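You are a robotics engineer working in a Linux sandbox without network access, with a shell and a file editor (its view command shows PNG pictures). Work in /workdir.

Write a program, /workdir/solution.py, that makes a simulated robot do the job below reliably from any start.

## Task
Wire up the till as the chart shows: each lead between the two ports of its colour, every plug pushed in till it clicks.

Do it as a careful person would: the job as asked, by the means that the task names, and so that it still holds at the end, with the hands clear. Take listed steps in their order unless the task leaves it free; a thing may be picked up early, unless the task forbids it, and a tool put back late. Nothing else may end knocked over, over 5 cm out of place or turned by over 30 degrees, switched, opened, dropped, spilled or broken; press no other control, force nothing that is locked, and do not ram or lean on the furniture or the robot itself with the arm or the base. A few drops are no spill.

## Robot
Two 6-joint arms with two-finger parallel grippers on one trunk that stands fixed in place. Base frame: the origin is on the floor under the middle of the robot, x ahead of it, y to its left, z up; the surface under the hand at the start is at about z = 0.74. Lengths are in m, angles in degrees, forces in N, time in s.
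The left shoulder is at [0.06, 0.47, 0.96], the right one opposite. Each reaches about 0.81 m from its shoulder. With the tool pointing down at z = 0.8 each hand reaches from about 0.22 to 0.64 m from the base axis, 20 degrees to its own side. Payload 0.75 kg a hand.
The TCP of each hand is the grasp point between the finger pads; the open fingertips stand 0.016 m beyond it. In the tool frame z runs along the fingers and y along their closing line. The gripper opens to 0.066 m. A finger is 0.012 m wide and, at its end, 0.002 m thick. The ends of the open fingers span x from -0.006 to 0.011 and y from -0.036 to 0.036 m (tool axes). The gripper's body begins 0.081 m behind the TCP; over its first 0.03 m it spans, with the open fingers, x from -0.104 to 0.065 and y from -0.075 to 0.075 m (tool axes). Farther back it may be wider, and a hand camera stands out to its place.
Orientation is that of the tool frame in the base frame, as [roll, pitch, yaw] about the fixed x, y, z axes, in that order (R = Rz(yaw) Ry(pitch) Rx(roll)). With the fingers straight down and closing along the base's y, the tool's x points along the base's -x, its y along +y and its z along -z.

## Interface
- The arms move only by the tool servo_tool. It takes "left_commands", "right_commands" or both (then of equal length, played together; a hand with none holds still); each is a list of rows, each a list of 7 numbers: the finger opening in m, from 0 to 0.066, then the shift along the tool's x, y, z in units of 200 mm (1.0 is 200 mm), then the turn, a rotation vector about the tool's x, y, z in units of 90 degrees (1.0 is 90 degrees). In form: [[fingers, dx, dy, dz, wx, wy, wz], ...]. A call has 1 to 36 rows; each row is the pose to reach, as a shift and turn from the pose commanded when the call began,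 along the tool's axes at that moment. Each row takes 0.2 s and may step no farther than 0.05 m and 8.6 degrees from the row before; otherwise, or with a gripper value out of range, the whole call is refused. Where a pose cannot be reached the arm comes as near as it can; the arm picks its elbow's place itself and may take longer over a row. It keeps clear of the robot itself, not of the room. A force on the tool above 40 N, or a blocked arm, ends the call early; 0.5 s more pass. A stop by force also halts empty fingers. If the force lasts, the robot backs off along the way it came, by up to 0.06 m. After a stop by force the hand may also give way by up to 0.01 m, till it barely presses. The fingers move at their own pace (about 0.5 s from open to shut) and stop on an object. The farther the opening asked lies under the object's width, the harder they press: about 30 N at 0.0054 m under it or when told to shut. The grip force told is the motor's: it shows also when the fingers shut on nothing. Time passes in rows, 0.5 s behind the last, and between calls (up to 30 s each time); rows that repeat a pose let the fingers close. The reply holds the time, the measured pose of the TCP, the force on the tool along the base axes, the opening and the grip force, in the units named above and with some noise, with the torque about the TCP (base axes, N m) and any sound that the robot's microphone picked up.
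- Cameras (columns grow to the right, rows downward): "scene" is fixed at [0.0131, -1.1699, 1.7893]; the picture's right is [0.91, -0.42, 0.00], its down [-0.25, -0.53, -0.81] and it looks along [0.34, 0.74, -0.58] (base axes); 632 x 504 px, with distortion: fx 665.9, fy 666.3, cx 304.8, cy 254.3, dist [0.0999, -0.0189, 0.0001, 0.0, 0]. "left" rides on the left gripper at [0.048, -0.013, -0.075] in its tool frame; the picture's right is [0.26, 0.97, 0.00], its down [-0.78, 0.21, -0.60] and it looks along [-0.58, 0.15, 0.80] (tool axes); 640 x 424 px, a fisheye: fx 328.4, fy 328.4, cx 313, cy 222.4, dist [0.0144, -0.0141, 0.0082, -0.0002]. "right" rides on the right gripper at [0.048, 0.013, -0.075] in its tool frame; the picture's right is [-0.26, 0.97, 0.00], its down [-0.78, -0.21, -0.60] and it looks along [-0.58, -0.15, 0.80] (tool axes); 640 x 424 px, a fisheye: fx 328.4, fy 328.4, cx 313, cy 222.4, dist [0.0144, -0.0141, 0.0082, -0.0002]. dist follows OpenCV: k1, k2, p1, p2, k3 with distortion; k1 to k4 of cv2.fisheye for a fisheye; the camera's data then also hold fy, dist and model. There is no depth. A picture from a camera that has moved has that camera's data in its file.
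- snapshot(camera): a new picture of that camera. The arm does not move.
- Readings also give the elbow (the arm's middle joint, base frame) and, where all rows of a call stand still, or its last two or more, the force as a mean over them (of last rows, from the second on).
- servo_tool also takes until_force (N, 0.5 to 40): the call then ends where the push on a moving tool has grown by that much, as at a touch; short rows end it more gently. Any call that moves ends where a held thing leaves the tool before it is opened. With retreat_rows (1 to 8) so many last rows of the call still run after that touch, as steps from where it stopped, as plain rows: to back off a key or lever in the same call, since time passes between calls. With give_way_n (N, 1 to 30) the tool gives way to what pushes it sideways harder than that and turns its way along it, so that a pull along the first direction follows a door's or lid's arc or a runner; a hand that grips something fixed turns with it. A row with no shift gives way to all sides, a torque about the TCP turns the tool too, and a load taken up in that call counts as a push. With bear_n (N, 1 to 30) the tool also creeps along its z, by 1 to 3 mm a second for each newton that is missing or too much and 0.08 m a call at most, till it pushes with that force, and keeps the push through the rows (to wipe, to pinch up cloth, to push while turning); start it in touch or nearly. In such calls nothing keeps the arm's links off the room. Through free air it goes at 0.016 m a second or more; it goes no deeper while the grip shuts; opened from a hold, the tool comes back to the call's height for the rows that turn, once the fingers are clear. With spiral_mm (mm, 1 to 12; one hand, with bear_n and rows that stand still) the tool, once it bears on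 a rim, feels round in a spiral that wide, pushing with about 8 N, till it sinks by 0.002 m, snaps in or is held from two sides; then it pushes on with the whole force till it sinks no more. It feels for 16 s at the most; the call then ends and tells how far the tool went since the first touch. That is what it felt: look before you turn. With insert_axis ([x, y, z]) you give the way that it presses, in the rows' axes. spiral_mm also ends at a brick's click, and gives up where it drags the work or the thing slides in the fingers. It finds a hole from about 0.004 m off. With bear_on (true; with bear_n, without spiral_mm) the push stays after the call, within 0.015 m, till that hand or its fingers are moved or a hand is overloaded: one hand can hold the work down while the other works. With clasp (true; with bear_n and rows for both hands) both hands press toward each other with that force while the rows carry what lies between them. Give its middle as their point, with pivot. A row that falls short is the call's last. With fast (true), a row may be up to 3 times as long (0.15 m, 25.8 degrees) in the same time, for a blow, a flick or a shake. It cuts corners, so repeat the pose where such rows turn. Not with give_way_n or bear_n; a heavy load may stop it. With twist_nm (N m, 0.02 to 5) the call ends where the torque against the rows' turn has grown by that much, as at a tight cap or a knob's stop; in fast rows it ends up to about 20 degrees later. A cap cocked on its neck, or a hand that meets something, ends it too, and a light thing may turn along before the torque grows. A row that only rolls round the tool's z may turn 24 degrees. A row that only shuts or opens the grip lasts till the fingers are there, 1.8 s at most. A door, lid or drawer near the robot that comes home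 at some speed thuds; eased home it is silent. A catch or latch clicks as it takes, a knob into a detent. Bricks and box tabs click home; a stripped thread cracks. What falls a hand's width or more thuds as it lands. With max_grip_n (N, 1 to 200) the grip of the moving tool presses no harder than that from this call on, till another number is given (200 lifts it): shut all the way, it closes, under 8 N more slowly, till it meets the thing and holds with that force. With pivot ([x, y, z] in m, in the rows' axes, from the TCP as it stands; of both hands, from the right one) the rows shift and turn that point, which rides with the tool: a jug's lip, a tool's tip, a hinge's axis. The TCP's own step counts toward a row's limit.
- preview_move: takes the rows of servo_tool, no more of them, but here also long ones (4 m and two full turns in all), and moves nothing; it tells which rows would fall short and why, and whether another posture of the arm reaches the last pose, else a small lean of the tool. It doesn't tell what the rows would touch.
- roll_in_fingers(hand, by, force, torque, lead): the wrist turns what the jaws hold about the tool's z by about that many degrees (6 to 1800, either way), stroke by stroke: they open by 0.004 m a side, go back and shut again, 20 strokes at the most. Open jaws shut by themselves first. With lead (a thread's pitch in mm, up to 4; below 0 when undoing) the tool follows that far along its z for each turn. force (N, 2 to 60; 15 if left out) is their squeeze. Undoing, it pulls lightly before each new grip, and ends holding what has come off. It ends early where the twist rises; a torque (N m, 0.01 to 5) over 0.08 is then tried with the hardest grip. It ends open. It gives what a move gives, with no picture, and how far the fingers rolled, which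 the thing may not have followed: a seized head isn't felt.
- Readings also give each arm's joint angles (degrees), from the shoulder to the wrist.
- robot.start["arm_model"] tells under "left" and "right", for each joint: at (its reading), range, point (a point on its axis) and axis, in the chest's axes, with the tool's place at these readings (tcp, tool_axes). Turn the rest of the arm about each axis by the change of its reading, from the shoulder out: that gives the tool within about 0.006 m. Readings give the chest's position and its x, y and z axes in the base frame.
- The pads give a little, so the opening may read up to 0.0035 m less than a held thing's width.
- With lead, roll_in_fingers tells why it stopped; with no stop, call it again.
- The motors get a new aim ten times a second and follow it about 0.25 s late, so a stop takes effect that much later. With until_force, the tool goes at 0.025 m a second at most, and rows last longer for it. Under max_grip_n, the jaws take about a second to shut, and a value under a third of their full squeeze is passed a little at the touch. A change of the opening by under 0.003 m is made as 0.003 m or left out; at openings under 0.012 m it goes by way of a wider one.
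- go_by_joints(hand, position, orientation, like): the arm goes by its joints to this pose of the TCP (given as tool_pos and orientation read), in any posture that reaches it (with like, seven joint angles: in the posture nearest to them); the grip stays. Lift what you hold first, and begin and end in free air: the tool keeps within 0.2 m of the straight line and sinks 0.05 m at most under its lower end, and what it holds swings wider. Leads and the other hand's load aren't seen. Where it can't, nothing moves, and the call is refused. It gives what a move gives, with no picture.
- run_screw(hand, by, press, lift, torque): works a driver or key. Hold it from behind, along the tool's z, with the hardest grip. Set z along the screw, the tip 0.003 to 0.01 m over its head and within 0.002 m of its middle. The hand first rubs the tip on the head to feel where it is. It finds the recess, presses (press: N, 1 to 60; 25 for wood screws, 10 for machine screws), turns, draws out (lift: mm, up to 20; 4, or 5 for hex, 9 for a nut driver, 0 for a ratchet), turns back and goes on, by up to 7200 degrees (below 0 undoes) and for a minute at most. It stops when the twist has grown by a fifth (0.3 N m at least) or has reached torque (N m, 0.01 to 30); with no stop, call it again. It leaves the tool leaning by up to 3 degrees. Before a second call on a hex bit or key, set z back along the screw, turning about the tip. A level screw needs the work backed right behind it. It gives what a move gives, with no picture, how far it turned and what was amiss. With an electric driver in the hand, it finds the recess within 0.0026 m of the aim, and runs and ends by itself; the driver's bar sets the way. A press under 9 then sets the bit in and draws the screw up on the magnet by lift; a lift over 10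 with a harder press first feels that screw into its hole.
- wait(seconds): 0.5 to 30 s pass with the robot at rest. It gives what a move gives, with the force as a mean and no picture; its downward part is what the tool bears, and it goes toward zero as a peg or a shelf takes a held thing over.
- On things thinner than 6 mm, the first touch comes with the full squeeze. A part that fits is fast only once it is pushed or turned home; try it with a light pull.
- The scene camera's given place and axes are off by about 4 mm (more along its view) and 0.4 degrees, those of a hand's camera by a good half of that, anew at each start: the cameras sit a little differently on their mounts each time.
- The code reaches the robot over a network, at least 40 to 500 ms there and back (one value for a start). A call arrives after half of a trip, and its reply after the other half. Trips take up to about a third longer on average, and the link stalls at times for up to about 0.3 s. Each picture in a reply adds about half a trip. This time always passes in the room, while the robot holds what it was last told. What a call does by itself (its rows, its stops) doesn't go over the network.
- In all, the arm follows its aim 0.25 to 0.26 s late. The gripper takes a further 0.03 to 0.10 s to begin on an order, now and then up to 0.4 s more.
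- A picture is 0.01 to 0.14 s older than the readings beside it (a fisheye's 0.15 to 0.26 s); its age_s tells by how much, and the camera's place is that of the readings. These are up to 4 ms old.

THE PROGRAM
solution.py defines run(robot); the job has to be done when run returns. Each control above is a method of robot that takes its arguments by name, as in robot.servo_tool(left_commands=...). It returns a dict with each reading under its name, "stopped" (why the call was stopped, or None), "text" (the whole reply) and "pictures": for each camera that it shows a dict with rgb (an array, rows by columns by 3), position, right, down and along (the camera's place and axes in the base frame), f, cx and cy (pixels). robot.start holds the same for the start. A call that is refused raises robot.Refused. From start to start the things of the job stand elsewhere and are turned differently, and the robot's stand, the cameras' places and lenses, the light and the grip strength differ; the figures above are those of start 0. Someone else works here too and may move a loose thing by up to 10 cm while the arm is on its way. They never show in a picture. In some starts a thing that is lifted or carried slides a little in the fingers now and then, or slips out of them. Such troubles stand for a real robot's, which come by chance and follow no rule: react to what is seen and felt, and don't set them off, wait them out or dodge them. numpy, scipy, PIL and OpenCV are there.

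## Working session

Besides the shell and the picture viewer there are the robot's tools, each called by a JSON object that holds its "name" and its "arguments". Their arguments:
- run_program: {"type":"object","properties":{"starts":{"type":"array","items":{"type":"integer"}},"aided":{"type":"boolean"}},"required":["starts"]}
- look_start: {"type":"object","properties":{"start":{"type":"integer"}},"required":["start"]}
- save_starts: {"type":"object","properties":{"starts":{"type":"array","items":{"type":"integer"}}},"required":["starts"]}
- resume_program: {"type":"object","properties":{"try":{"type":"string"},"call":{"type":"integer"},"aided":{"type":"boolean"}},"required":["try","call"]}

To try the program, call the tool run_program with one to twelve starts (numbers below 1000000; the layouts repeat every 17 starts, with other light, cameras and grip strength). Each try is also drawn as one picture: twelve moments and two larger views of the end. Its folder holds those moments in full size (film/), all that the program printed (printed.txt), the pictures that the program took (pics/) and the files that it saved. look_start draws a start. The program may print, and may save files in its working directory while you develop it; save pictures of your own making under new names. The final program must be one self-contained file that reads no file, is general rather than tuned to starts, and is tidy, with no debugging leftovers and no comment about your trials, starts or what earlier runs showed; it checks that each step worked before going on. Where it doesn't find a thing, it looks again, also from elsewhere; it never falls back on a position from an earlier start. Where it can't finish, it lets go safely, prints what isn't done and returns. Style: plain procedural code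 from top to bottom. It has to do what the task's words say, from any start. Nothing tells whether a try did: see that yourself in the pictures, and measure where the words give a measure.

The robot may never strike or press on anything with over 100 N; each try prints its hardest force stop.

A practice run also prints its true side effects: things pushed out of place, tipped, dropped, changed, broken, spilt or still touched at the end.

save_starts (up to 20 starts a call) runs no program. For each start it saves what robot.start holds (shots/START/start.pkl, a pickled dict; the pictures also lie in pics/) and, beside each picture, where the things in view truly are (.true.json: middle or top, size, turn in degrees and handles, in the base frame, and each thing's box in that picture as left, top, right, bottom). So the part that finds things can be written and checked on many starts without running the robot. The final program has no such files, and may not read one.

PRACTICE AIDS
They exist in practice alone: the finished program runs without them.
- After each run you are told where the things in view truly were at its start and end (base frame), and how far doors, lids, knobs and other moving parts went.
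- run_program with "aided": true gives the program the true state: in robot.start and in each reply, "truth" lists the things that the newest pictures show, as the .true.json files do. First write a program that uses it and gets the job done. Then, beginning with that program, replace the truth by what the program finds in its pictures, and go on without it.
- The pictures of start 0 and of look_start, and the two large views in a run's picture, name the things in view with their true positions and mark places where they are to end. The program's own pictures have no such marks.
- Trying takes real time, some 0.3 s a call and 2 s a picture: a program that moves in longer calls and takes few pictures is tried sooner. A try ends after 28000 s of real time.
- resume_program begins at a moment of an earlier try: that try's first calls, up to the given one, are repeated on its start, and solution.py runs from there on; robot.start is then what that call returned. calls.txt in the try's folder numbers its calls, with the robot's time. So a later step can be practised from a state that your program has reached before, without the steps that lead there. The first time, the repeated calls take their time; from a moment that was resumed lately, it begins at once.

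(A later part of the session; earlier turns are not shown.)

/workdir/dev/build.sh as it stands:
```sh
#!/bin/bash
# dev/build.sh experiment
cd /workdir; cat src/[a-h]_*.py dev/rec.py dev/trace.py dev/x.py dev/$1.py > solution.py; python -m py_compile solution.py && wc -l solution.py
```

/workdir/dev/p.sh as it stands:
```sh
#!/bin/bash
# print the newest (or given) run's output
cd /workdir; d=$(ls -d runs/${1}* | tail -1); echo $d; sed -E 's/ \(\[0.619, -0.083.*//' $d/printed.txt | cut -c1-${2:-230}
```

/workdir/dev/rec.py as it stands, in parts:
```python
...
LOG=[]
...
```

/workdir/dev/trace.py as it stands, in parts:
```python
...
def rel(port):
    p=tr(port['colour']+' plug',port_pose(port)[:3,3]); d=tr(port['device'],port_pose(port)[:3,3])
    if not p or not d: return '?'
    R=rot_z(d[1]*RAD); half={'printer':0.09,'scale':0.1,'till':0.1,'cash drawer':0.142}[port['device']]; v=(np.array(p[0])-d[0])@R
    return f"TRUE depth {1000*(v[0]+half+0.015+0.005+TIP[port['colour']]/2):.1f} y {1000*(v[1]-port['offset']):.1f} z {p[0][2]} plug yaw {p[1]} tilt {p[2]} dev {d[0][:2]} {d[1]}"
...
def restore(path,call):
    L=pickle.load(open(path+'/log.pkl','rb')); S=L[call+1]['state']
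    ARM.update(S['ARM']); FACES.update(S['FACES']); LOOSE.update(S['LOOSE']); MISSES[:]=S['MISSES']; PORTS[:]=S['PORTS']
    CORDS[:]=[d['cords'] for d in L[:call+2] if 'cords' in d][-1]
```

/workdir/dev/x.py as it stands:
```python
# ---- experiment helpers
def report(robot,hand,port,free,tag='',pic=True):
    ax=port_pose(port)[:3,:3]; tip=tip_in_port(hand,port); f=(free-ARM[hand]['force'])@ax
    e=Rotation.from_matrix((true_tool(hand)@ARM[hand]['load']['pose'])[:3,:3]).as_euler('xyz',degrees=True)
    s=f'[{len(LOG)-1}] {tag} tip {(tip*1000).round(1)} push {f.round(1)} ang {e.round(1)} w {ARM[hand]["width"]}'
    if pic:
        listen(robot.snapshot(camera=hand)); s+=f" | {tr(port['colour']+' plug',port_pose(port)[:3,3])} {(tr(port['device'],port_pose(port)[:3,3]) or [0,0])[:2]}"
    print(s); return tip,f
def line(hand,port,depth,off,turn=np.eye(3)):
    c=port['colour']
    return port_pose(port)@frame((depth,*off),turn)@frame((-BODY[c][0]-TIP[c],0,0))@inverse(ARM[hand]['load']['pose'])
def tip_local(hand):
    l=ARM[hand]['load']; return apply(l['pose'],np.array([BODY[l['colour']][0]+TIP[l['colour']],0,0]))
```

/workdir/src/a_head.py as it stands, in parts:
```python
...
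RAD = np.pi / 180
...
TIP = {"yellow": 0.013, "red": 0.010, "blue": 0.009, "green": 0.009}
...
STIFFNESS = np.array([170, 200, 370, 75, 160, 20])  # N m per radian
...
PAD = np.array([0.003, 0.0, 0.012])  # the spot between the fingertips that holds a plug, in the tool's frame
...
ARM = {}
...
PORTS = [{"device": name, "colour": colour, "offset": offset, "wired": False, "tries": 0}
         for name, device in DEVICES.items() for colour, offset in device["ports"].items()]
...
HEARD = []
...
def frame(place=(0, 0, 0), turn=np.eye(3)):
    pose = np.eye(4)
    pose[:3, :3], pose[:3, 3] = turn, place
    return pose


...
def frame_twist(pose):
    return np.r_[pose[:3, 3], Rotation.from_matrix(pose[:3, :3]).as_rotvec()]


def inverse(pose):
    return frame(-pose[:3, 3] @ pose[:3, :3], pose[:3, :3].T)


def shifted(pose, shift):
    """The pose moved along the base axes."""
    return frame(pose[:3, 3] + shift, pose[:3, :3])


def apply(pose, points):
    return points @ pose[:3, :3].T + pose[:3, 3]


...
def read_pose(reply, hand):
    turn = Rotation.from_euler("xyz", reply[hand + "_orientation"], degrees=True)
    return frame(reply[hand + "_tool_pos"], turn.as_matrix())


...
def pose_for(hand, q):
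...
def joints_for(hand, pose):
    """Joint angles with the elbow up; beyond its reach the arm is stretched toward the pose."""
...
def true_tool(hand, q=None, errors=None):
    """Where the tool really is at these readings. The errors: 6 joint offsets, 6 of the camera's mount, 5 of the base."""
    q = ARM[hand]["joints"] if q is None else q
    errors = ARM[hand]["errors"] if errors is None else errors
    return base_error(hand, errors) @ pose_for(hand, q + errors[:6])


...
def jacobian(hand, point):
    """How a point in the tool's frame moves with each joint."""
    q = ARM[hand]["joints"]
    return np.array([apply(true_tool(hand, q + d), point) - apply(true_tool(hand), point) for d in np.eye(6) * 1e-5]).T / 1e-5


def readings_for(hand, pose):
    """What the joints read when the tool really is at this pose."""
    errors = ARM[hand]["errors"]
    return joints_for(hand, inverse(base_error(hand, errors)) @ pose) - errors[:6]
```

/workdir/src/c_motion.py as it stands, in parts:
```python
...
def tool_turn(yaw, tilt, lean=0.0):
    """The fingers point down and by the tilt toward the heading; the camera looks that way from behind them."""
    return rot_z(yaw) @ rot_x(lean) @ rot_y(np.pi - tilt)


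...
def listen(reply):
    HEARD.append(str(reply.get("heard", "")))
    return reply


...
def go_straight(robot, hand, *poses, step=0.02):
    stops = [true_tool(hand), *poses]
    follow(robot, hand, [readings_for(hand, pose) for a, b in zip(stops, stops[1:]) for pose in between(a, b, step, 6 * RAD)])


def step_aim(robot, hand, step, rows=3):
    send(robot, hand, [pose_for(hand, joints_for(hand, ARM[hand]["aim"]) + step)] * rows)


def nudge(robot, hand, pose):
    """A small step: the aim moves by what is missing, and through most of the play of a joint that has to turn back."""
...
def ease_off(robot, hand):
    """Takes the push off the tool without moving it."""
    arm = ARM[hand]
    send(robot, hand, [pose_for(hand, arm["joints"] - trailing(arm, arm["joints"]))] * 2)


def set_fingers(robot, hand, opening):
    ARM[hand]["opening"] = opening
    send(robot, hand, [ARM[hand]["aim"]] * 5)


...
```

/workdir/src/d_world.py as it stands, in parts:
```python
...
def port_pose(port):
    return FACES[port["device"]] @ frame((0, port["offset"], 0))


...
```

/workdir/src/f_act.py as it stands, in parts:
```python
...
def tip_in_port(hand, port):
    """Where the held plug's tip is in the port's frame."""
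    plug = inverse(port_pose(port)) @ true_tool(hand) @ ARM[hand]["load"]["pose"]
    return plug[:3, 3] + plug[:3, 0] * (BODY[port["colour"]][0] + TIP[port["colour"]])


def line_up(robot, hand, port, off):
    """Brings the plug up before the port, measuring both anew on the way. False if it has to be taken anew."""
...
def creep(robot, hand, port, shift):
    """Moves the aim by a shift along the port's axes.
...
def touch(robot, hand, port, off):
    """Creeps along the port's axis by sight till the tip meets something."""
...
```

View /workdir/start0/pics/000_scene.png

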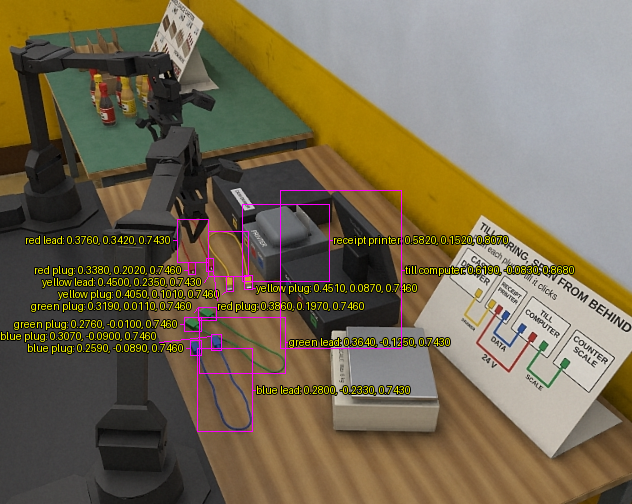

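```bash
cd /workdir; cat > dev/e17.py <<'EOF'
def kpress(robot,hand,port,slope,start=5.0,every=3,top=30):
    arm, inward, colour = ARM[hand], port_pose(port)[:3, 0], port["colour"]
    tip = tip_local(hand); ax=port_pose(port)[:3,:3]
    first, push, depths, moved = tip_in_port(hand, port)[0], 1.5, [0.0], 0.0
    HEARD.clear(); down=0
    for k in range(40):
        more = 1.5 if moved < 0.0005 else 0.0
        push += more
        d=max(0,slope*(push-start))-down; down+=d
        step = readings_for(hand, shifted(true_tool(hand), inward * moved)) - arm["joints"]
        step_aim(robot, hand, step + (more * inward+[0,0,-d]) @ jacobian(hand, tip) / STIFFNESS, rows=2)
        t=tip_in_port(hand,port)
        moved = max(0, t[0] - first - depths[-1]); depths.append(depths[-1] + moved)
        s=f'[{len(LOG)-1}] push {push:.1f} down {down:.1f} tip {(t*1000).round(1)} F {((FREE[0]-arm["force"])@ax).round(0)} |{np.linalg.norm(arm["force"]):.0f}|'
        done=any("snap" in x for x in HEARD) or depths[-1] > TIP[colour] + 0.006 or np.linalg.norm(arm["force"]) > 37
        if k%every==every-1 or done:
            listen(robot.snapshot(camera=hand)); s+=' '+rel(port)
        print(s)
        if done: return
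def main(robot):
    restore('/workdir/runs/013_start0',249)
    hand='left'; port=[p for p in PORTS if p['device']=='printer' and p['colour']=='red'][0]
    ARM[hand].setdefault('force',np.zeros(3))
    off=np.zeros(2); line_up(robot,hand,port,off); touch(robot,hand,port,off)
    kpress(robot,hand,port,1.0)
EOF
dev/build.sh e17; grep -n "249\|250" runs/013_start0/calls.txt | head -4; grep -n "^\[24[0-9]\]\|^\[25[0-9]\]" runs/013_start0/printed.txt | cut -c1-200
```

```text
1462 solution.py
116:116 250.5 s servo_tool
249:249 489.5 s snapshot
250:250 491.4 s servo_tool
75:[243]    check_load -> True [ 0.2  0.7 13.5] tilt 23.8 side False firm True w 0.0118
76:[243]    pick -> [ 0.2  0.7 13.5] tilt 23.8 side False firm True w 0.0118
77:[243] t=474.4 plug_in left printer red room 26
78:[247]    check_load -> True [-0.2  1.1 14.3] tilt 22.2 side False firm True w 0.0118
79:[247]    check_port -> True [494.3 149.5 786.1] [ 0.   0.  -0.3] tip [-38.9  -1.5   3.8]
80:[249]    check_load -> True [-0.3  1.2 14.6] tilt 21.8 side False firm True w 0.0118
81:[249]    check_port -> True [494.2 149.4 786.6] [ 0.   0.  -0.6] tip [-26.6   0.8   1.2]
```

{"name": "resume_program", "arguments": {"try": "013_start0", "call": 249, "aided": true}}

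```text
start 0: the program ran to its end; ended at 567 s after 57 calls; force stops 0; side effects: till red lead b is still touched; picture: runs/026_start0/film.png
truly, at the start (base frame, m): yellow lead middle [0.45, 0.235, 0.743]; yellow plug middle [0.405, 0.101, 0.746], turned 164.0 degrees; yellow plug middle [0.451, 0.087, 0.746], turned 164.0 degrees; red lead middle [0.376, 0.342, 0.743]; red plug middle [0.338, 0.202, 0.746], turned 174.0 degrees; red plug middle [0.386, 0.197, 0.746], turned 175.0 degrees; blue lead middle [0.28, -0.233, 0.743]; blue plug middle [0.259, -0.089, 0.746], turned -1.0 degrees; blue plug middle [0.307, -0.09, 0.746], turned -1.0 degrees; green lead middle [0.364, -0.125, 0.743]; green plug middle [0.276, -0.01, 0.746], turned 26.0 degrees; green plug middle [0.319, 0.011, 0.746], turned 26.0 degrees; receipt printer middle [0.582, 0.152, 0.807], turned -90.0 degrees; till computer middle [0.619, -0.083, 0.868], turned -90.0 degrees
truly, at the end (base frame, m): yellow lead middle [0.451, 0.235, 0.743]; yellow plug middle [0.405, 0.101, 0.746], turned 162.0 degrees; yellow plug middle [0.451, 0.087, 0.746], turned 164.0 degrees; red lead middle [0.328, 0.203, 0.744]; red plug middle [0.369, 0.088, 0.746], turned -125.0 degrees; red plug middle [0.479, 0.165, 0.762], turned -88.0 degrees; blue lead middle [0.275, -0.233, 0.743]; blue plug middle [0.259, -0.089, 0.746], turned -1.0 degrees; blue plug middle [0.305, -0.091, 0.747], turned -3.0 degrees; green lead middle [0.334, -0.17, 0.743]; green plug middle [0.279, -0.013, 0.746], turned 28.0 degrees; green plug middle [0.379, -0.265, 0.746], turned 180.0 degrees; receipt printer middle [0.584, 0.153, 0.807], turned -91.0 degrees; cash drawer middle [0.638, 0.382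, 0.785], turned -91.0 degrees; till computer middle [0.619, -0.083, 0.868], turned -90.0 degrees; counter scale middle [0.572, -0.367, 0.788], turned -115.0 degrees
 2. -5.] |19| TRUE depth 3.0 y 0.0 z 0.785 plug yaw 0.0 tilt 91 dev [0.582, 0.152] 0.0
[24] push 10.5 down 5.5 tip [ 3.2 -0.4 -0.1] F [10.  1. -8.] |23|
[25] push 12.0 down 7.0 tip [ 3.9 -0.2 -1.5] F [10.  2. -7.] |22|
[26] push 12.0 down 7.0 tip [ 4.  -0.2 -1.7] F [11.  2. -7.] |23| TRUE depth 4.0 y 0.0 z 0.783 plug yaw 0.0 tilt 94 dev [0.582, 0.152] 0.0
[28] push 13.5 down 8.5 tip [ 4.1 -0.2 -2. ] F [ 8.  4. -8.] |21|
[29] push 15.0 down 10.0 tip [ 4.4 -0.4 -2.9] F [  8.   8. -10.] |21|
[30] push 16.5 down 11.5 tip [ 4.4 -0.  -3.8] F [ 11.   5. -11.] |24| TRUE depth 4.0 y 0.0 z 0.783 plug yaw 0.0 tilt 94 dev [0.582, 0.152] 0.0
[32] push 18.0 down 13.0 tip [ 4.7 -0.  -4.9] F [  9.   7. -12.] |23|
[33] push 19.5 down 14.5 tip [ 5.  -0.3 -5.4] F [ 11.   6. -11.] |25|
[34] push 21.0 down 16.0 tip [ 5.2 -0.2 -5.9] F [ 10.   8. -11.] |24| TRUE depth 4.0 y 0.0 z 0.782 plug yaw 0.0 tilt 99 dev [0.582, 0.152] 0.0
[36] push 22.5 down 17.5 tip [ 5.5 -0.2 -7. ] F [ 12.   7. -11.] |26|
[37] push 24.0 down 19.0 tip [ 6.3 -0.1 -8.6] F [ 10.  11. -12.] |24|
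[38] push 24.0 down 19.0 tip [ 6.4 -0.1 -8.9] F [ 10.  12. -12.] |24| TRUE depth 4.0 y 0.0 z 0.78 plug yaw -1.0 tilt 103 dev [0.582, 0.152] 0.0
[40] push 25.5 down 20.5 tip [  6.8   0.3 -10. ] F [ 12.  10. -13.] |26|
[41] push 27.0 down 22.0 tip [  7.3   0.2 -11.2] F [ 14.   8. -12.] |27|
[42] push 27.0 down 22.0 tip [  7.5   0.4 -12.1] F [ 8. 11. -8.] |21| TRUE depth 4.0 y 0.0 z 0.778 plug yaw -1.0 tilt 109 dev [0.582, 0.152] 0.0
[44] push 28.5 down 23.5 tip [  9.    0.2 -13.6] F [  6.  16. -10.] |21|
[45] push 28.5 down 23.5 tip [  9.4   0.3 -14.6] F [11. 11. -9.] |23|
[46] push 30.0 down 25.0 tip [ 10.    0.6 -15.3] F [10. 11. -9.] |22| TRUE depth 5.0 y 0.0 z 0.775 plug yaw -2.0 tilt 117 dev [0.582, 0.152] 0.0
[48] push 30.0 down 25.0 tip [ 10.3   0.6 -15.8] F [11. 12. -8.] |23|
[49] push 31.5 down 26.5 tip [ 10.6   0.3 -16.2] F [ 9. 14. -9.] |22|
[50] push 33.0 down 28.0 tip [ 12.1   0.9 -18.4] F [ 8. 16. -8.] |21| TRUE depth 6.0 y 0.0 z 0.772 plug yaw -2.0 tilt 124 dev [0.582, 0.152] 0.0
[52] push 33.0 down 28.0 tip [ 12.6   0.8 -19.2] F [10. 15. -8.] |23|
[53] push 34.5 down 29.5 tip [ 13.    0.9 -19.9] F [10. 14. -8.] |22|
[54] push 36.0 down 31.0 tip [ 13.5   0.9 -20.2] F [10. 17. -9.] |24| TRUE depth 9.0 y 1.0 z 0.768 plug yaw -1.0 tilt 136 dev [0.582, 0.152] 0.0
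[56] push 37.5 down 32.5 tip [ 17.8  13.8 -26.4] F [ 6. 15. -9.] |20| TRUE depth 7.0 y -1.9 z 0.768 plug yaw -1.0 tilt 136 dev [0.584, 0.153] -1.0
```

```bash
cd /workdir; cat >> dev/x.py <<'EOF'
def kpress(robot,hand,port,slope,start=5.0,every=3,top=40,beyond=0.006,most=99):
    arm, inward, colour = ARM[hand], port_pose(port)[:3, 0], port["colour"]
    tip = tip_local(hand); ax=port_pose(port)[:3,:3]
    first, push, depths, moved = tip_in_port(hand, port)[0], 1.5, [0.0], 0.0
    HEARD.clear(); down=0
    for k in range(40):
        more = 1.5 if moved < 0.0005 else 0.0
        push += more
        d=min(most,max(0,slope*(push-start)))-down; down+=d
        step = readings_for(hand, shifted(true_tool(hand), inward * moved)) - arm["joints"]
        step_aim(robot, hand, step + (more * inward+[0,0,-d]) @ jacobian(hand, tip) / STIFFNESS, rows=2)
        t=tip_in_port(hand,port)
        moved = max(0, t[0] - first - depths[-1]); depths.append(depths[-1] + moved)
        s=f'[{len(LOG)-1}] push {push:.1f} down {down:.1f} tip {(t*1000).round(1)} F {((FREE[0]-arm["force"])@ax).round(0)} |{np.linalg.norm(arm["force"]):.0f}|'
        done=any("snap" in x for x in HEARD) or t[0] > TIP[colour] + beyond or np.linalg.norm(arm["force"]) > 37 or push>=top or t[2]<-0.012
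        if k%every==every-1 or done:
            listen(robot.snapshot(camera=hand)); s+=' '+rel(port)
        print(s)
        if done: return
def snap(robot,hand,port,tag=''):
    listen(robot.snapshot(camera=hand)); print(f'[{len(LOG)-1}]',tag,rel(port))
def settle(robot,hand,pose,n=3):
    for _ in range(n): nudge(robot,hand,pose)
    print('   settle err',(apply(inverse(pose),true_tool(hand)[:3,3])*1000).round(1))
EOF
cat > dev/e18.py <<'EOF'
def main(robot):
    restore('/workdir/runs/013_start0',249)
    hand='left'; port=[p for p in PORTS if p['device']=='printer' and p['colour']=='red'][0]; arm=ARM[hand]
    arm.setdefault('force',np.zeros(3))
    off=np.zeros(2); line_up(robot,hand,port,off); touch(robot,hand,port,off)
    kpress(robot,hand,port,0.4,top=13,every=9)
    ease_off(robot,hand); plug=true_tool(hand)@arm['load']['pose']; set_fingers(robot,hand,0.024); snap(robot,hand,port,'open')
    pose=shifted(true_tool(hand),(0.001,0,-0.014))
    go_straight(robot,hand,pose,step=0.005); settle(robot,hand,pose); snap(robot,hand,port,'low')
    set_fingers(robot,hand,0.0); print('w',arm['width']); snap(robot,hand,port,'shut')
    arm['load']['pose']=inverse(true_tool(hand))@plug
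    FREE[0]=arm['force']
    kpress(robot,hand,port,1.0,start=3)
EOF
dev/build.sh e18
```

```text
1474 solution.py
```

{"name": "resume_program", "arguments": {"try": "013_start0", "call": 249, "aided": true}}

```text
start 0: the program ran to its end; ended at 599 s after 79 calls; force stops 0; side effects: till red lead b is still touched; picture: runs/027_start0/film.png
truly, at the start (base frame, m): yellow lead middle [0.45, 0.235, 0.743]; yellow plug middle [0.405, 0.101, 0.746], turned 164.0 degrees; yellow plug middle [0.451, 0.087, 0.746], turned 164.0 degrees; red lead middle [0.376, 0.342, 0.743]; red plug middle [0.338, 0.202, 0.746], turned 174.0 degrees; red plug middle [0.386, 0.197, 0.746], turned 175.0 degrees; blue lead middle [0.28, -0.233, 0.743]; blue plug middle [0.259, -0.089, 0.746], turned -1.0 degrees; blue plug middle [0.307, -0.09, 0.746], turned -1.0 degrees; green lead middle [0.364, -0.125, 0.743]; green plug middle [0.276, -0.01, 0.746], turned 26.0 degrees; green plug middle [0.319, 0.011, 0.746], turned 26.0 degrees; receipt printer middle [0.582, 0.152, 0.807], turned -90.0 degrees; till computer middle [0.619, -0.083, 0.868], turned -90.0 degrees
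truly, at the end (base frame, m): yellow lead middle [0.45, 0.235, 0.743]; yellow plug middle [0.405, 0.101, 0.746], turned 164.0 degrees; yellow plug middle [0.451, 0.087, 0.746], turned 164.0 degrees; red lead middle [0.32, 0.206, 0.745]; red plug middle [0.368, 0.093, 0.746], turned -123.0 degrees; red plug middle [0.473, 0.153, 0.777], turned -89.0 degrees; blue lead middle [0.275, -0.233, 0.743]; blue plug middle [0.259, -0.089, 0.746], turned -1.0 degrees; blue plug middle [0.305, -0.091, 0.747], turned -3.0 degrees; green lead middle [0.334, -0.17, 0.743]; green plug middle [0.279, -0.013, 0.746], turned 28.0 degrees; green plug middle [0.379, -0.265, 0.746], turned 180.0 degrees; receipt printer middle [0.582, 0.153, 0.807], turned -90.0 degrees; cash drawer middle [0.638, 0.382, 0.785], turned -91.0 degrees; till computer middle [0.619, -0.083, 0.868], turned -90.0 degrees; counter scale middle [0.572, -0.367, 0.788], turned -115.0 degrees
 87 dev [0.582, 0.152] 0.0
[45] push 12.0 down 9.0 tip [ 4.4 -0.6  0.4] F [ 5.  5. -2.] |7|
[46] push 13.5 down 10.5 tip [ 4.5 -0.4  0.2] F [ 7.  2. -2.] |10|
[47] push 15.0 down 12.0 tip [ 4.5 -0.5  0. ] F [ 6.  6. -4.] |10| TRUE depth 4.0 y -1.0 z 0.786 plug yaw 1.0 tilt 89 dev [0.582, 0.152] 0.0
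[49] push 16.5 down 13.5 tip [ 4.7 -0.3 -0.4] F [11. -2. -4.] |15|
[50] push 18.0 down 15.0 tip [ 4.8 -0.3 -0.6] F [ 9.  4. -4.] |12|
[51] push 19.5 down 16.5 tip [ 5.5  0.2 -1.9] F [ 6.  8. -6.] |11| TRUE depth 5.0 y -1.0 z 0.783 plug yaw 0.0 tilt 94 dev [0.582, 0.152] 0.0
[53] push 19.5 down 16.5 tip [ 5.6  0.2 -2.1] F [ 6.  7. -6.] |11|
[54] push 21.0 down 18.0 tip [ 5.6  0.4 -2.2] F [13.  0. -4.] |16|
[55] push 22.5 down 19.5 tip [ 5.7  0.4 -2.4] F [11.  4. -7.] |15| TRUE depth 5.0 y -1.0 z 0.783 plug yaw 0.0 tilt 94 dev [0.582, 0.152] 0.0
[57] push 24.0 down 21.0 tip [ 6.2  0.2 -2.9] F [ 11.   6. -10.] |17|
[58] push 25.5 down 22.5 tip [ 6.4  0.4 -3.3] F [ 15.   4. -10.] |20|
[59] push 27.0 down 24.0 tip [ 6.6  0.7 -3.8] F [ 15.   5. -12.] |20| TRUE depth 5.0 y 0.0 z 0.783 plug yaw -1.0 tilt 95 dev [0.582, 0.152] 0.0
[61] push 28.5 down 25.5 tip [ 7.5  0.5 -4.8] F [ 19.   2. -12.] |24|
[62] push 28.5 down 25.5 tip [ 7.7  0.6 -5.2] F [ 17.   3. -11.] |22|
[63] push 30.0 down 27.0 tip [ 8.1  0.8 -6. ] F [ 15.   5. -11.] |21| TRUE depth 5.0 y 0.0 z 0.781 plug yaw -1.0 tilt 100 dev [0.582, 0.152] 0.0
[65] push 31.5 down 28.5 tip [ 9.1  0.9 -7.4] F [ 18.   5. -11.] |23|
[66] push 31.5 down 28.5 tip [ 9.7  1.6 -8. ] F [ 21.   1. -13.] |27|
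[67] push 31.5 down 28.5 tip [ 9.7  1.7 -8.1] F [ 20.   2. -13.] |26| TRUE depth 5.0 y 0.0 z 0.78 plug yaw -1.0 tilt 103 dev [0.582, 0.152] 0.0
[69] push 33.0 down 30.0 tip [10.   1.7 -8.6] F [ 21.   1. -13.] |27|
[70] push 34.5 down 31.5 tip [10.2  1.8 -8.8] F [ 20.   5. -15.] |27|
[71] push 36.0 down 33.0 tip [10.9  1.9 -9.8] F [ 18.   6. -14.] |24| TRUE depth 5.0 y 0.0 z 0.78 plug yaw -1.0 tilt 103 dev [0.582, 0.153] 0.0
[73] push 36.0 down 33.0 tip [ 11.2   1.9 -10.1] F [ 22.   4. -14.] |28|
[74] push 37.5 down 34.5 tip [ 11.2   1.9 -10.2] F [ 20.   7. -19.] |29|
[75] push 39.0 down 36.0 tip [ 11.9   2.1 -11.5] F [ 18.   9. -17.] |27| TRUE depth 6.0 y 0.0 z 0.778 plug yaw 1.0 tilt 109 dev [0.582, 0.153] 0.0
[77] push 39.0 down 36.0 tip [ 12.1   2.1 -11.9] F [ 18.  10. -16.] |27|
[78] push 40.5 down 37.5 tip [ 12.3   2.2 -11.9] F [ 22.   6. -17.] |30| TRUE depth 6.0 y 0.0 z 0.778 plug yaw 1.0 tilt 109 dev [0.582, 0.153] 0.0
```

```bash
cd /workdir; dev/p.sh
```

```text
runs/027_start0
[3]    check_load -> True [ 1.   0.2 11.9] tilt 25.2 side False firm True w 0.0118
[3]    check_port -> True [494.8 149.4 785.9] [ 0.   0.  -0.5] tip [-44.3  -2.7   5.4]
[5]    check_load -> True [ 1.1  0.2 11.7] tilt 25.4 side False firm True w 0.0118
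[5]    check_port -> True [495.3 149.9 785.7] [ 0.   0.  -0.9] tip [-27.2   0.3   1.2]
[16]    TOUCH printer red left -3.9,0.2,-0.2(0.4) -2.2,0.1,0.0(0.5) -1.7,-0.2,0.2(0.0) -1.2,0.4,-0.3(-0.1) 0.3,-0.2,0.7(0.6) 0.6,-0.2,0.7(0.5) 1.3,-0.4,0.5(2.2) => None
[17] push 3.0 down 0.0 tip [ 1.4 -0.4  0.6] F [4. 1. 0.] |15|
[18] push 4.5 down 0.0 tip [ 1.8 -0.4  0.4] F [ 4.  1. -1.] |16|
[19] push 6.0 down 0.4 tip [ 2.4 -0.1  0.5] F [ 3.  2. -1.] |15|
[20] push 6.0 down 0.4 tip [ 2.6 -0.1  0.4] F [ 5.  2. -1.] |17|
[21] push 7.5 down 1.0 tip [ 3.  -0.3  0.6] F [ 7. -1. -3.] |20|
[22] push 9.0 down 1.6 tip [ 3.3 -0.4  0.6] F [ 8.  3. -3.] |19|
[23] push 10.5 down 2.2 tip [ 3.7 -0.4  0.4] F [ 9.  1. -4.] |21|
[24] push 12.0 down 2.8 tip [ 4.  -0.4  0.4] F [ 9.  1. -3.] |21|
[25] push 13.5 down 3.4 tip [ 4.1 -0.4  0.1] F [13.  2. -4.] |24| TRUE depth 4.0 y -1.0 z 0.785 plug yaw 0.0 tilt 91 dev [0.582, 0.152] 0.0
[29] open TRUE depth 4.0 y -1.0 z 0.785 plug yaw 0.0 tilt 91 dev [0.582, 0.152] 0.0
   settle err [1.1 1.4 0.9]
[34] low TRUE depth 4.0 y -1.0 z 0.785 plug yaw 0.0 tilt 91 dev [0.582, 0.152] 0.0
w 0.0106
[36] shut TRUE depth 4.0 y -1.0 z 0.786 plug yaw 1.0 tilt 88 dev [0.582, 0.152] 0.0
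[37] push 3.0 down 0.0 tip [ 4.1 -0.5  0.4] F [ 2. -2. -0.] |7|
[38] push 4.5 down 1.5 tip [ 4.1 -0.4  0.6] F [ 0.  3. -0.] |3|
[39] push 6.0 down 3.0 tip [ 4.2 -0.5  0.5] F [ 1.  5. -1.] |4| TRUE depth 4.0 y -1.0 z 0.786 plug yaw 1.0 tilt 87 dev [0.582, 0.152] 0.0
[41] push 7.5 down 4.5 tip [ 4.2 -0.5  0.5] F [-0.  6. -1.] |4|
[42] push 9.0 down 6.0 tip [ 4.3 -0.5  0.4] F [ 5.  1. -1.] |8|
[43] push 10.5 down 7.5 tip [ 4.3 -0.4  0.5] F [4. 4. 0.] |6| TRUE depth 4.0 y -1.0 z 0.786 plug yaw 2.0 tilt 87 dev [0.582, 0.152] 0.0
[45] push 12.0 down 9.0 tip [ 4.4 -0.6  0.4] F [ 5.  5. -2.] |7|
[46] push 13.5 down 10.5 tip [ 4.5 -0.4  0.2] F [ 7.  2. -2.] |10|
[47] push 15.0 down 12.0 tip [ 4.5 -0.5  0. ] F [ 6.  6. -4.] |10| TRUE depth 4.0 y -1.0 z 0.786 plug yaw 1.0 tilt 89 dev [0.582, 0.152] 0.0
[49] push 16.5 down 13.5 tip [ 4.7 -0.3 -0.4] F [11. -2. -4.] |15|
[50] push 18.0 down 15.0 tip [ 4.8 -0.3 -0.6] F [ 9.  4. -4.] |12|
[51] push 19.5 down 16.5 tip [ 5.5  0.2 -1.9] F [ 6.  8. -6.] |11| TRUE depth 5.0 y -1.0 z 0.783 plug yaw 0.0 tilt 94 dev [0.582, 0.152] 0.0
[53] push 19.5 down 16.5 tip [ 5.6  0.2 -2.1] F [ 6.  7. -6.] |11|
[54] push 21.0 down 18.0 tip [ 5.6  0.4 -2.2] F [13.  0. -4.] |16|
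[55] push 22.5 down 19.5 tip [ 5.7  0.4 -2.4] F [11.  4. -7.] |15| TRUE depth 5.0 y -1.0 z 0.783 plug yaw 0.0 tilt 94 dev [0.582, 0.152] 0.0
[57] push 24.0 down 21.0 tip [ 6.2  0.2 -2.9] F [ 11.   6. -10.] |17|
[58] push 25.5 down 22.5 tip [ 6.4  0.4 -3.3] F [ 15.   4. -10.] |20|
[59] push 27.0 down 24.0 tip [ 6.6  0.7 -3.8] F [ 15.   5. -12.] |20| TRUE depth 5.0 y 0.0 z 0.783 plug yaw -1.0 tilt 95 dev [0.582, 0.152] 0.0
[61] push 28.5 down 25.5 tip [ 7.5  0.5 -4.8] F [ 19.   2. -12.] |24|
[62] push 28.5 down 25.5 tip [ 7.7  0.6 -5.2] F [ 17.   3. -11.] |22|
[63] push 30.0 down 27.0 tip [ 8.1  0.8 -6. ] F [ 15.   5. -11.] |21| TRUE depth 5.0 y 0.0 z 0.781 plug yaw -1.0 tilt 100 dev [0.582, 0.152] 0.0
[65] push 31.5 down 28.5 tip [ 9.1  0.9 -7.4] F [ 18.   5. -11.] |23|
[66] push 31.5 down 28.5 tip [ 9.7  1.6 -8. ] F [ 21.   1. -13.] |27|
[67] push 31.5 down 28.5 tip [ 9.7  1.7 -8.1] F [ 20.   2. -13.] |26| TRUE depth 5.0 y 0.0 z 0.78 plug yaw -1.0 tilt 103 dev [0.582, 0.152] 0.0
[69] push 33.0 down 30.0 tip [10.   1.7 -8.6] F [ 21.   1. -13.] |27|
[70] push 34.5 down 31.5 tip [10.2  1.8 -8.8] F [ 20.   5. -15.] |27|
[71] push 36.0 down 33.0 tip [10.9  1.9 -9.8] F [ 18.   6. -14.] |24| TRUE depth 5.0 y 0.0 z 0.78 plug yaw -1.0 tilt 103 dev [0.582, 0.153] 0.0
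[73] push 36.0 down 33.0 tip [ 11.2   1.9 -10.1] F [ 22.   4. -14.] |28|
[74] push 37.5 down 34.5 tip [ 11.2   1.9 -10.2] F [ 20.   7. -19.] |29|
[75] push 39.0 down 36.0 tip [ 11.9   2.1 -11.5] F [ 18.   9. -17.] |27| TRUE depth 6.0 y 0.0 z 0.778 plug yaw 1.0 tilt 109 dev [0.582, 0.153] 0.0
[77] push 39.0 down 36.0 tip [ 12.1   2.1 -11.9] F [ 18.  10. -16.] |27|
[78] push 40.5 down 37.5 tip [ 12.3   2.2 -11.9] F [ 22.   6. -17.] |30| TRUE depth 6.0 y 0.0 z 0.778 plug yaw 1.0 tilt 109 dev [0.582, 0.153] 0.0
```

```bash
cd /workdir; cat >> dev/x.py <<'EOF'
def stroke(robot,hand,port,plug,grip,opening,run,A,hold=0):
    # grip: tool pose relative to plug with the far edge of the fingers at the body's back
    arm=ARM[hand]; ax=port_pose(port)[:3,0]; hit=plug@grip
    go_straight(robot,hand,shifted(hit,-(run+0.012)*ax),step=0.015)
    if arm['opening']!=opening: set_fingers(robot,hand,opening)
    start=shifted(hit,-run*ax)
    go_straight(robot,hand,shifted(start,-0.004*ax),step=0.004)
    for _ in range(3):
        e=(start-true_tool(hand))[:3,3]@port_pose(port)[:3,:3]
        creep(robot,hand,port,[max(0.001,0.5*e[0]),*(0.7*e[1:])])
    e=(start-true_tool(hand))[:3,3]@port_pose(port)[:3,:3]
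    a0=arm['aim']; q0=joints_for(hand,a0)
    a1=pose_for(hand,q0+readings_for(hand,shifted(true_tool(hand),A*ax+[0,0,e[2]]))-arm['joints'])
    w=frame_twist(inverse(a0)@a1); row=[float(v) for v in (opening,*w[:3]/0.2,*w[3:]/(np.pi/2))]
    r=listen(robot.servo_tool(**{hand+'_commands':[row]*(1+hold)+[[opening,0,0,0,0,0,0]]*2},fast=True))
    arm['joints']=joints_for(hand,read_pose(r,hand)); arm['way']=-arm['way']*[1,1,1,1,1,1]
    if 'measured one' in r['text']: arm['aim']=read_pose(r,hand)
    e2=(true_tool(hand)-start)[:3,3]@port_pose(port)[:3,:3]
    snap(robot,hand,port,f'stroke run {run} A {A} err {(e*1000).round(1)} after {(e2*1000).round(1)} w {r[hand+"_gripper_width"]} heard {r.get("heard")}')
    return 'snap' in str(r.get('heard'))
EOF
cat > dev/e19.py <<'EOF'
def main(robot):
    restore('/workdir/runs/013_start0',249)
    hand='left'; port=[p for p in PORTS if p['device']=='printer' and p['colour']=='red'][0]; arm=ARM[hand]
    arm.setdefault('force',np.zeros(3))
    off=np.zeros(2); line_up(robot,hand,port,off); touch(robot,hand,port,off)
    kpress(robot,hand,port,0.3,top=13,every=9)
    plug=port_pose(port)@frame((tip_in_port(hand,port)[0]-0.025,0,0))
    ease_off(robot,hand); set_fingers(robot,hand,0.024); snap(robot,hand,port,'open')
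    R=tool_turn(0,25*RAD); grip=frame(np.array([-0.015-0.007,0,0])-R@PAD,R)
    for A in (0.04,0.05,0.06,0.07,0.08,0.09,0.1):
        if stroke(robot,hand,port,plug,grip,0.008,0.035,A): break
EOF
dev/build.sh e19
```

```text
1492 solution.py
```

{"name": "resume_program", "arguments": {"try": "013_start0", "call": 249, "aided": true}}

```text
start 0: the program ran to its end; ended at 610 s after 77 calls; force stops 0; side effects: till red lead is still touched; picture: runs/028_start0/film.png
truly, at the start (base frame, m): yellow lead middle [0.45, 0.235, 0.743]; yellow plug middle [0.405, 0.101, 0.746], turned 164.0 degrees; yellow plug middle [0.451, 0.087, 0.746], turned 164.0 degrees; red lead middle [0.376, 0.342, 0.743]; red plug middle [0.338, 0.202, 0.746], turned 174.0 degrees; red plug middle [0.386, 0.197, 0.746], turned 175.0 degrees; blue lead middle [0.28, -0.233, 0.743]; blue plug middle [0.259, -0.089, 0.746], turned -1.0 degrees; blue plug middle [0.307, -0.09, 0.746], turned -1.0 degrees; green lead middle [0.364, -0.125, 0.743]; green plug middle [0.276, -0.01, 0.746], turned 26.0 degrees; green plug middle [0.319, 0.011, 0.746], turned 26.0 degrees; receipt printer middle [0.582, 0.152, 0.807], turned -90.0 degrees; till computer middle [0.619, -0.083, 0.868], turned -90.0 degrees
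truly, at the end (base frame, m): yellow lead middle [0.45, 0.235, 0.743]; yellow plug middle [0.405, 0.101, 0.746], turned 164.0 degrees; yellow plug middle [0.451, 0.087, 0.746], turned 164.0 degrees; red lead middle [0.33, 0.193, 0.751]; red plug middle [0.375, 0.075, 0.746], turned -127.0 degrees; red plug middle [0.488, 0.149, 0.784], turned -92.0 degrees; blue lead middle [0.275, -0.233, 0.743]; blue plug middle [0.259, -0.089, 0.746], turned -1.0 degrees; blue plug middle [0.305, -0.091, 0.747], turned -3.0 degrees; green lead middle [0.334, -0.17, 0.743]; green plug middle [0.279, -0.013, 0.746], turned 28.0 degrees; green plug middle [0.379, -0.265, 0.746], turned 180.0 degrees; receipt printer middle [0.597, 0.151, 0.807], turned -88.0 degrees; cash drawer middle [0.638, 0.382, 0.785], turned -91.0 degrees; till computer middle [0.619, -0.083, 0.868], turned -90.0 degrees; counter scale middle [0.572, -0.367, 0.788], turned -115.0 degrees
[3]    check_load -> True [ 1.   0.2 11.9] tilt 25.2 side False firm True w 0.0118
[3]    check_port -> True [494.8 149.4 785.9] [ 0.   0.  -0.5] tip [-44.3  -2.7   5.4]
[5]    check_load -> True [ 1.1  0.2 11.8] tilt 25.4 side False firm True w 0.0118
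[5]    check_port -> True [495.3 149.9 785.6] [ 0.   0.  -0.8] tip [-26.5   0.3   1.3]
[14]    TOUCH printer red left -4.5,-0.2,-0.2(0.4) -1.6,0.4,-0.2(0.6) -1.0,-0.1,0.1(0.2) -0.4,0.4,0.5(-0.2) 0.9,-0.4,0.6(1.7) => None
[15] push 3.0 down 0.0 tip [ 1.3 -0.4  0.7] F [ 3.  1. -0.] |15|
[16] push 4.5 down 0.0 tip [ 1.6 -0.3  0.8] F [ 5. -1. -1.] |17|
[17] push 6.0 down 0.3 tip [ 1.8 -0.3  0.8] F [ 1.  3. -0.] |12|
[18] push 7.5 down 0.8 tip [ 1.8 -0.5  0.7] F [ 4.  3. -2.] |15|
[19] push 9.0 down 1.2 tip [ 2.3 -0.5  0.7] F [ 5.  2. -1.] |16|
[20] push 10.5 down 1.6 tip [ 2.8 -0.3  0.7] F [ 8.  1. -1.] |19|
[21] push 10.5 down 1.6 tip [ 3.2 -0.3  0.7] F [ 7.  1. -2.] |18|
[22] push 12.0 down 2.1 tip [ 3.6 -0.5  0.8] F [ 8.  2. -2.] |19|
[23] push 13.5 down 2.5 tip [ 4.1 -0.5  0.8] F [ 6.  6. -3.] |16| TRUE depth 4.0 y -1.0 z 0.785 plug yaw 0.0 tilt 90 dev [0.582, 0.152] 0.0
[27] open TRUE depth 4.0 y -1.0 z 0.785 plug yaw 0.0 tilt 90 dev [0.582, 0.152] 0.0
[35] stroke run 0.035 A 0.04 err [-0.1  0.3 -0.2] after [  1.    2.2 -13.5] w 0.0076 heard None TRUE depth 4.0 y 0.0 z 0.784 plug yaw 0.0 tilt 93 dev [0.582, 0.152] 0.0
[42] stroke run 0.035 A 0.05 err [-0.7  0.3 -0.2] after [  1.7   2.3 -13.9] w 0.0076 heard None TRUE depth 4.0 y 0.0 z 0.783 plug yaw -1.0 tilt 94 dev [0.582, 0.152] 0.0
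[49] stroke run 0.035 A 0.06 err [-0.2  0.2 -0. ] after [  1.4   2.6 -14.3] w 0.0076 heard None TRUE depth 4.0 y 1.0 z 0.783 plug yaw -3.0 tilt 94 dev [0.582, 0.152] 0.0
[56] stroke run 0.035 A 0.07 err [ 0.3 -0.  -0.1] after [ -0.1   2.3 -14.9] w 0.0076 heard None TRUE depth 4.0 y 0.0 z 0.783 plug yaw -2.0 tilt 96 dev [0.583, 0.152] 0.0
[63] stroke run 0.035 A 0.08 err [-0.6  0.9 -0.6] after [  0.8   1.9 -14.8] w 0.0076 heard None TRUE depth 3.0 y 2.0 z 0.782 plug yaw -1.0 tilt 97 dev [0.586, 0.152] 1.0
[70] stroke run 0.035 A 0.09 err [-0.3 -0.7 -0.1] after [  2.2   2.9 -14.6] w 0.0076 heard None TRUE depth 4.0 y 2.9 z 0.784 plug yaw -4.0 tilt 92 dev [0.595, 0.151] 2.0
[77] stroke run 0.035 A 0.1 err [-0.4  0.5 -0.4] after [  1.2   2.2 -13.9] w 0.0076 heard None TRUE depth 6.0 y 1.8 z 0.784 plug yaw -2.0 tilt 92 dev [0.597, 0.151] 2.0
```

```bash
cd /workdir; dev/p.sh; ls runs/028_start0/pics
```

```text
runs/028_start0
[3]    check_load -> True [ 1.   0.2 11.9] tilt 25.2 side False firm True w 0.0118
[3]    check_port -> True [494.8 149.4 785.9] [ 0.   0.  -0.5] tip [-44.3  -2.7   5.4]
[5]    check_load -> True [ 1.1  0.2 11.8] tilt 25.4 side False firm True w 0.0118
[5]    check_port -> True [495.3 149.9 785.6] [ 0.   0.  -0.8] tip [-26.5   0.3   1.3]
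[14]    TOUCH printer red left -4.5,-0.2,-0.2(0.4) -1.6,0.4,-0.2(0.6) -1.0,-0.1,0.1(0.2) -0.4,0.4,0.5(-0.2) 0.9,-0.4,0.6(1.7) => None
[15] push 3.0 down 0.0 tip [ 1.3 -0.4  0.7] F [ 3.  1. -0.] |15|
[16] push 4.5 down 0.0 tip [ 1.6 -0.3  0.8] F [ 5. -1. -1.] |17|
[17] push 6.0 down 0.3 tip [ 1.8 -0.3  0.8] F [ 1.  3. -0.] |12|
[18] push 7.5 down 0.8 tip [ 1.8 -0.5  0.7] F [ 4.  3. -2.] |15|
[19] push 9.0 down 1.2 tip [ 2.3 -0.5  0.7] F [ 5.  2. -1.] |16|
[20] push 10.5 down 1.6 tip [ 2.8 -0.3  0.7] F [ 8.  1. -1.] |19|
[21] push 10.5 down 1.6 tip [ 3.2 -0.3  0.7] F [ 7.  1. -2.] |18|
[22] push 12.0 down 2.1 tip [ 3.6 -0.5  0.8] F [ 8.  2. -2.] |19|
[23] push 13.5 down 2.5 tip [ 4.1 -0.5  0.8] F [ 6.  6. -3.] |16| TRUE depth 4.0 y -1.0 z 0.785 plug yaw 0.0 tilt 90 dev [0.582, 0.152] 0.0
[27] open TRUE depth 4.0 y -1.0 z 0.785 plug yaw 0.0 tilt 90 dev [0.582, 0.152] 0.0
[35] stroke run 0.035 A 0.04 err [-0.1  0.3 -0.2] after [  1.    2.2 -13.5] w 0.0076 heard None TRUE depth 4.0 y 0.0 z 0.784 plug yaw 0.0 tilt 93 dev [0.582, 0.152] 0.0
[42] stroke run 0.035 A 0.05 err [-0.7  0.3 -0.2] after [  1.7   2.3 -13.9] w 0.0076 heard None TRUE depth 4.0 y 0.0 z 0.783 plug yaw -1.0 tilt 94 dev [0.582, 0.152] 0.0
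[49] stroke run 0.035 A 0.06 err [-0.2  0.2 -0. ] after [  1.4   2.6 -14.3] w 0.0076 heard None TRUE depth 4.0 y 1.0 z 0.783 plug yaw -3.0 tilt 94 dev [0.582, 0.152] 0.0
[56] stroke run 0.035 A 0.07 err [ 0.3 -0.  -0.1] after [ -0.1   2.3 -14.9] w 0.0076 heard None TRUE depth 4.0 y 0.0 z 0.783 plug yaw -2.0 tilt 96 dev [0.583, 0.152] 0.0
[63] stroke run 0.035 A 0.08 err [-0.6  0.9 -0.6] after [  0.8   1.9 -14.8] w 0.0076 heard None TRUE depth 3.0 y 2.0 z 0.782 plug yaw -1.0 tilt 97 dev [0.586, 0.152] 1.0
[70] stroke run 0.035 A 0.09 err [-0.3 -0.7 -0.1] after [  2.2   2.9 -14.6] w 0.0076 heard None TRUE depth 4.0 y 2.9 z 0.784 plug yaw -4.0 tilt 92 dev [0.595, 0.151] 2.0
[77] stroke run 0.035 A 0.1 err [-0.4  0.5 -0.4] after [  1.2   2.2 -13.9] w 0.0076 heard None TRUE depth 6.0 y 1.8 z 0.784 plug yaw -2.0 tilt 92 dev [0.597, 0.151] 2.0
291_left.json
291_left.png
294_left.json
294_left.png
296_left.json
296_left.png
316_left.json
316_left.png
319_left.json
319_left.png
328_left.json
328_left.png
335_left.json
335_left.png
342_left.json
342_left.png
350_left.json
350_left.png
357_left.json
357_left.png
364_left.json
364_left.png
372_left.json
372_left.png
```

```bash
cd /workdir; cat > dev/e20.py <<'EOF'
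def main(robot):
    restore('/workdir/runs/013_start0',249)
    hand='left'; port=[p for p in PORTS if p['device']=='printer' and p['colour']=='red'][0]; arm=ARM[hand]
    arm.setdefault('force',np.zeros(3))
    off=np.zeros(2); line_up(robot,hand,port,off); touch(robot,hand,port,off)
    kpress(robot,hand,port,0.2,top=12,every=9)
    plug=port_pose(port)@frame((tip_in_port(hand,port)[0]-0.025,0,0))
    ease_off(robot,hand); set_fingers(robot,hand,0.024); snap(robot,hand,port,'open')
    R=tool_turn(0,25*RAD); pose=plug@frame(np.array([0.008,0,0.0005])-R@PAD,R)
    for _ in range(8):
        e=(pose-true_tool(hand))[:3,3]@port_pose(port)[:3,:3]
        if e[0]<0.0007: break
        creep(robot,hand,port,[np.clip(0.5*e[0],0.001,0.004),*(0.6*e[1:])])
    print('err',(e*1000).round(1)); snap(robot,hand,port,'front')
    set_fingers(robot,hand,0.0); print('w',arm['width']); snap(robot,hand,port,'shut')
    arm['load']['pose']=inverse(true_tool(hand))@plug
    kpress(robot,hand,port,0.7,start=5,every=2)
EOF
dev/build.sh e20
```

```text
1498 solution.py
```

{"name": "resume_program", "arguments": {"try": "013_start0", "call": 249, "aided": true}}

```text
start 0: the program ran to its end; ended at 573 s after 61 calls; force stops 0; side effects: till red lead b is still touched; picture: runs/029_start0/film.png
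truly, at the start (base frame, m): yellow lead middle [0.45, 0.235, 0.743]; yellow plug middle [0.405, 0.101, 0.746], turned 164.0 degrees; yellow plug middle [0.451, 0.087, 0.746], turned 164.0 degrees; red lead middle [0.376, 0.342, 0.743]; red plug middle [0.338, 0.202, 0.746], turned 174.0 degrees; red plug middle [0.386, 0.197, 0.746], turned 175.0 degrees; blue lead middle [0.28, -0.233, 0.743]; blue plug middle [0.259, -0.089, 0.746], turned -1.0 degrees; blue plug middle [0.307, -0.09, 0.746], turned -1.0 degrees; green lead middle [0.364, -0.125, 0.743]; green plug middle [0.276, -0.01, 0.746], turned 26.0 degrees; green plug middle [0.319, 0.011, 0.746], turned 26.0 degrees; receipt printer middle [0.582, 0.152, 0.807], turned -90.0 degrees; till computer middle [0.619, -0.083, 0.868], turned -90.0 degrees
truly, at the end (base frame, m): yellow lead middle [0.45, 0.235, 0.743]; yellow plug middle [0.405, 0.101, 0.746], turned 164.0 degrees; yellow plug middle [0.451, 0.087, 0.746], turned 164.0 degrees; red lead middle [0.318, 0.205, 0.75]; red plug middle [0.367, 0.094, 0.746], turned -123.0 degrees; red plug middle [0.472, 0.151, 0.783], turned -90.0 degrees; blue lead middle [0.275, -0.233, 0.743]; blue plug middle [0.259, -0.089, 0.746], turned -1.0 degrees; blue plug middle [0.305, -0.091, 0.747], turned -3.0 degrees; green lead middle [0.334, -0.17, 0.743]; green plug middle [0.279, -0.013, 0.746], turned 28.0 degrees; green plug middle [0.379, -0.265, 0.746], turned 180.0 degrees; receipt printer middle [0.582, 0.152, 0.807], turned -90.0 degrees; till computer middle [0.619, -0.083, 0.868], turned -90.0 degrees; cash drawer middle [0.638, 0.382, 0.785], turned -91.0 degrees; counter scale middle [0.572, -0.367, 0.788], turned -115.0 degrees
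1.] |18|
[19] push 7.5 down 0.5 tip [ 2.3 -0.3  0.5] F [ 6.  1. -2.] |17|
[20] push 9.0 down 0.8 tip [ 2.8 -0.4  0.5] F [ 9. -0. -2.] |21|
[21] push 10.5 down 1.1 tip [ 3.3 -0.5  0.6] F [11. -1. -2.] |23|
[22] push 12.0 down 1.4 tip [ 3.7 -0.4  0.6] F [10.  3. -4.] |20| TRUE depth 4.0 y -1.0 z 0.785 plug yaw 0.0 tilt 91 dev [0.582, 0.152] 0.0
[26] open TRUE depth 4.0 y -1.0 z 0.785 plug yaw 0.0 tilt 91 dev [0.582, 0.152] 0.0
err [-0.4 -0.5  0.2]
[32] front TRUE depth 4.0 y -1.0 z 0.785 plug yaw 0.0 tilt 91 dev [0.582, 0.152] 0.0
w 0.0118
[34] shut TRUE depth 4.0 y -1.0 z 0.785 plug yaw 0.0 tilt 91 dev [0.582, 0.152] 0.0
[35] push 3.0 down 0.0 tip [ 3.8 -0.1 -0.1] F [ 1.  3. -1.] |12|
[36] push 4.5 down 0.0 tip [ 3.8 -0.1 -0. ] F [3. 2. 1.] |14| TRUE depth 4.0 y 0.0 z 0.785 plug yaw 0.0 tilt 91 dev [0.582, 0.152] 0.0
[38] push 6.0 down 0.7 tip [ 3.8 -0.2 -0.1] F [ 4.  1. -0.] |16|
[39] push 7.5 down 1.8 tip [ 3.8 -0.2 -0.2] F [ 4.  4. -3.] |15| TRUE depth 4.0 y 0.0 z 0.785 plug yaw 0.0 tilt 91 dev [0.582, 0.152] 0.0
[41] push 9.0 down 2.8 tip [ 3.9 -0.3 -0.2] F [ 2.  7. -4.] |13|
[42] push 10.5 down 3.8 tip [ 3.9 -0.2 -0.3] F [ 2.  9. -5.] |14| TRUE depth 4.0 y 0.0 z 0.785 plug yaw 0.0 tilt 91 dev [0.582, 0.152] 0.0
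[44] push 12.0 down 4.9 tip [ 4.1 -0.4 -0.3] F [ 5.  8. -7.] |17|
[45] push 13.5 down 5.9 tip [ 4.1 -0.3 -0.4] F [10.  3. -5.] |22| TRUE depth 4.0 y 0.0 z 0.785 plug yaw 0.0 tilt 91 dev [0.582, 0.152] 0.0
[47] push 15.0 down 7.0 tip [ 4.  -0.3 -0.5] F [11.  4. -7.] |22|
[48] push 16.5 down 8.0 tip [ 4.2 -0.3 -0.5] F [10.  6. -8.] |22| TRUE depth 5.0 y 0.0 z 0.785 plug yaw 0.0 tilt 91 dev [0.582, 0.152] 0.0
[50] push 18.0 down 9.1 tip [ 4.6 -0.3 -0.5] F [ 14.   4. -10.] |26|
[51] push 19.5 down 10.1 tip [ 4.7 -0.1 -0.6] F [ 14.   5. -10.] |27| TRUE depth 5.0 y -1.0 z 0.784 plug yaw 0.0 tilt 92 dev [0.582, 0.152] 0.0
[53] push 21.0 down 11.2 tip [ 4.9 -0.1 -1. ] F [ 13.   7. -10.] |26|
[54] push 22.5 down 12.2 tip [ 4.9 -0.1 -1. ] F [ 15.   6. -11.] |28| TRUE depth 5.0 y -1.0 z 0.784 plug yaw 0.0 tilt 93 dev [0.582, 0.152] 0.0
[56] push 24.0 down 13.3 tip [ 5.  -0.  -1.2] F [ 14.   8. -13.] |28|
[57] push 25.5 down 14.3 tip [ 5.2 -0.1 -1.5] F [ 15.  10. -14.] |29| TRUE depth 5.0 y -1.0 z 0.784 plug yaw 0.0 tilt 93 dev [0.582, 0.152] 0.0
[59] push 27.0 down 15.4 tip [ 5.4 -0.2 -1.9] F [ 21.   3. -12.] |33|
[60] push 28.5 down 16.4 tip [ 5.6 -0.3 -2.1] F [ 23.   2. -15.] |37| TRUE depth 5.0 y -1.0 z 0.783 plug yaw 0.0 tilt 95 dev [0.582, 0.152] 0.0
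```

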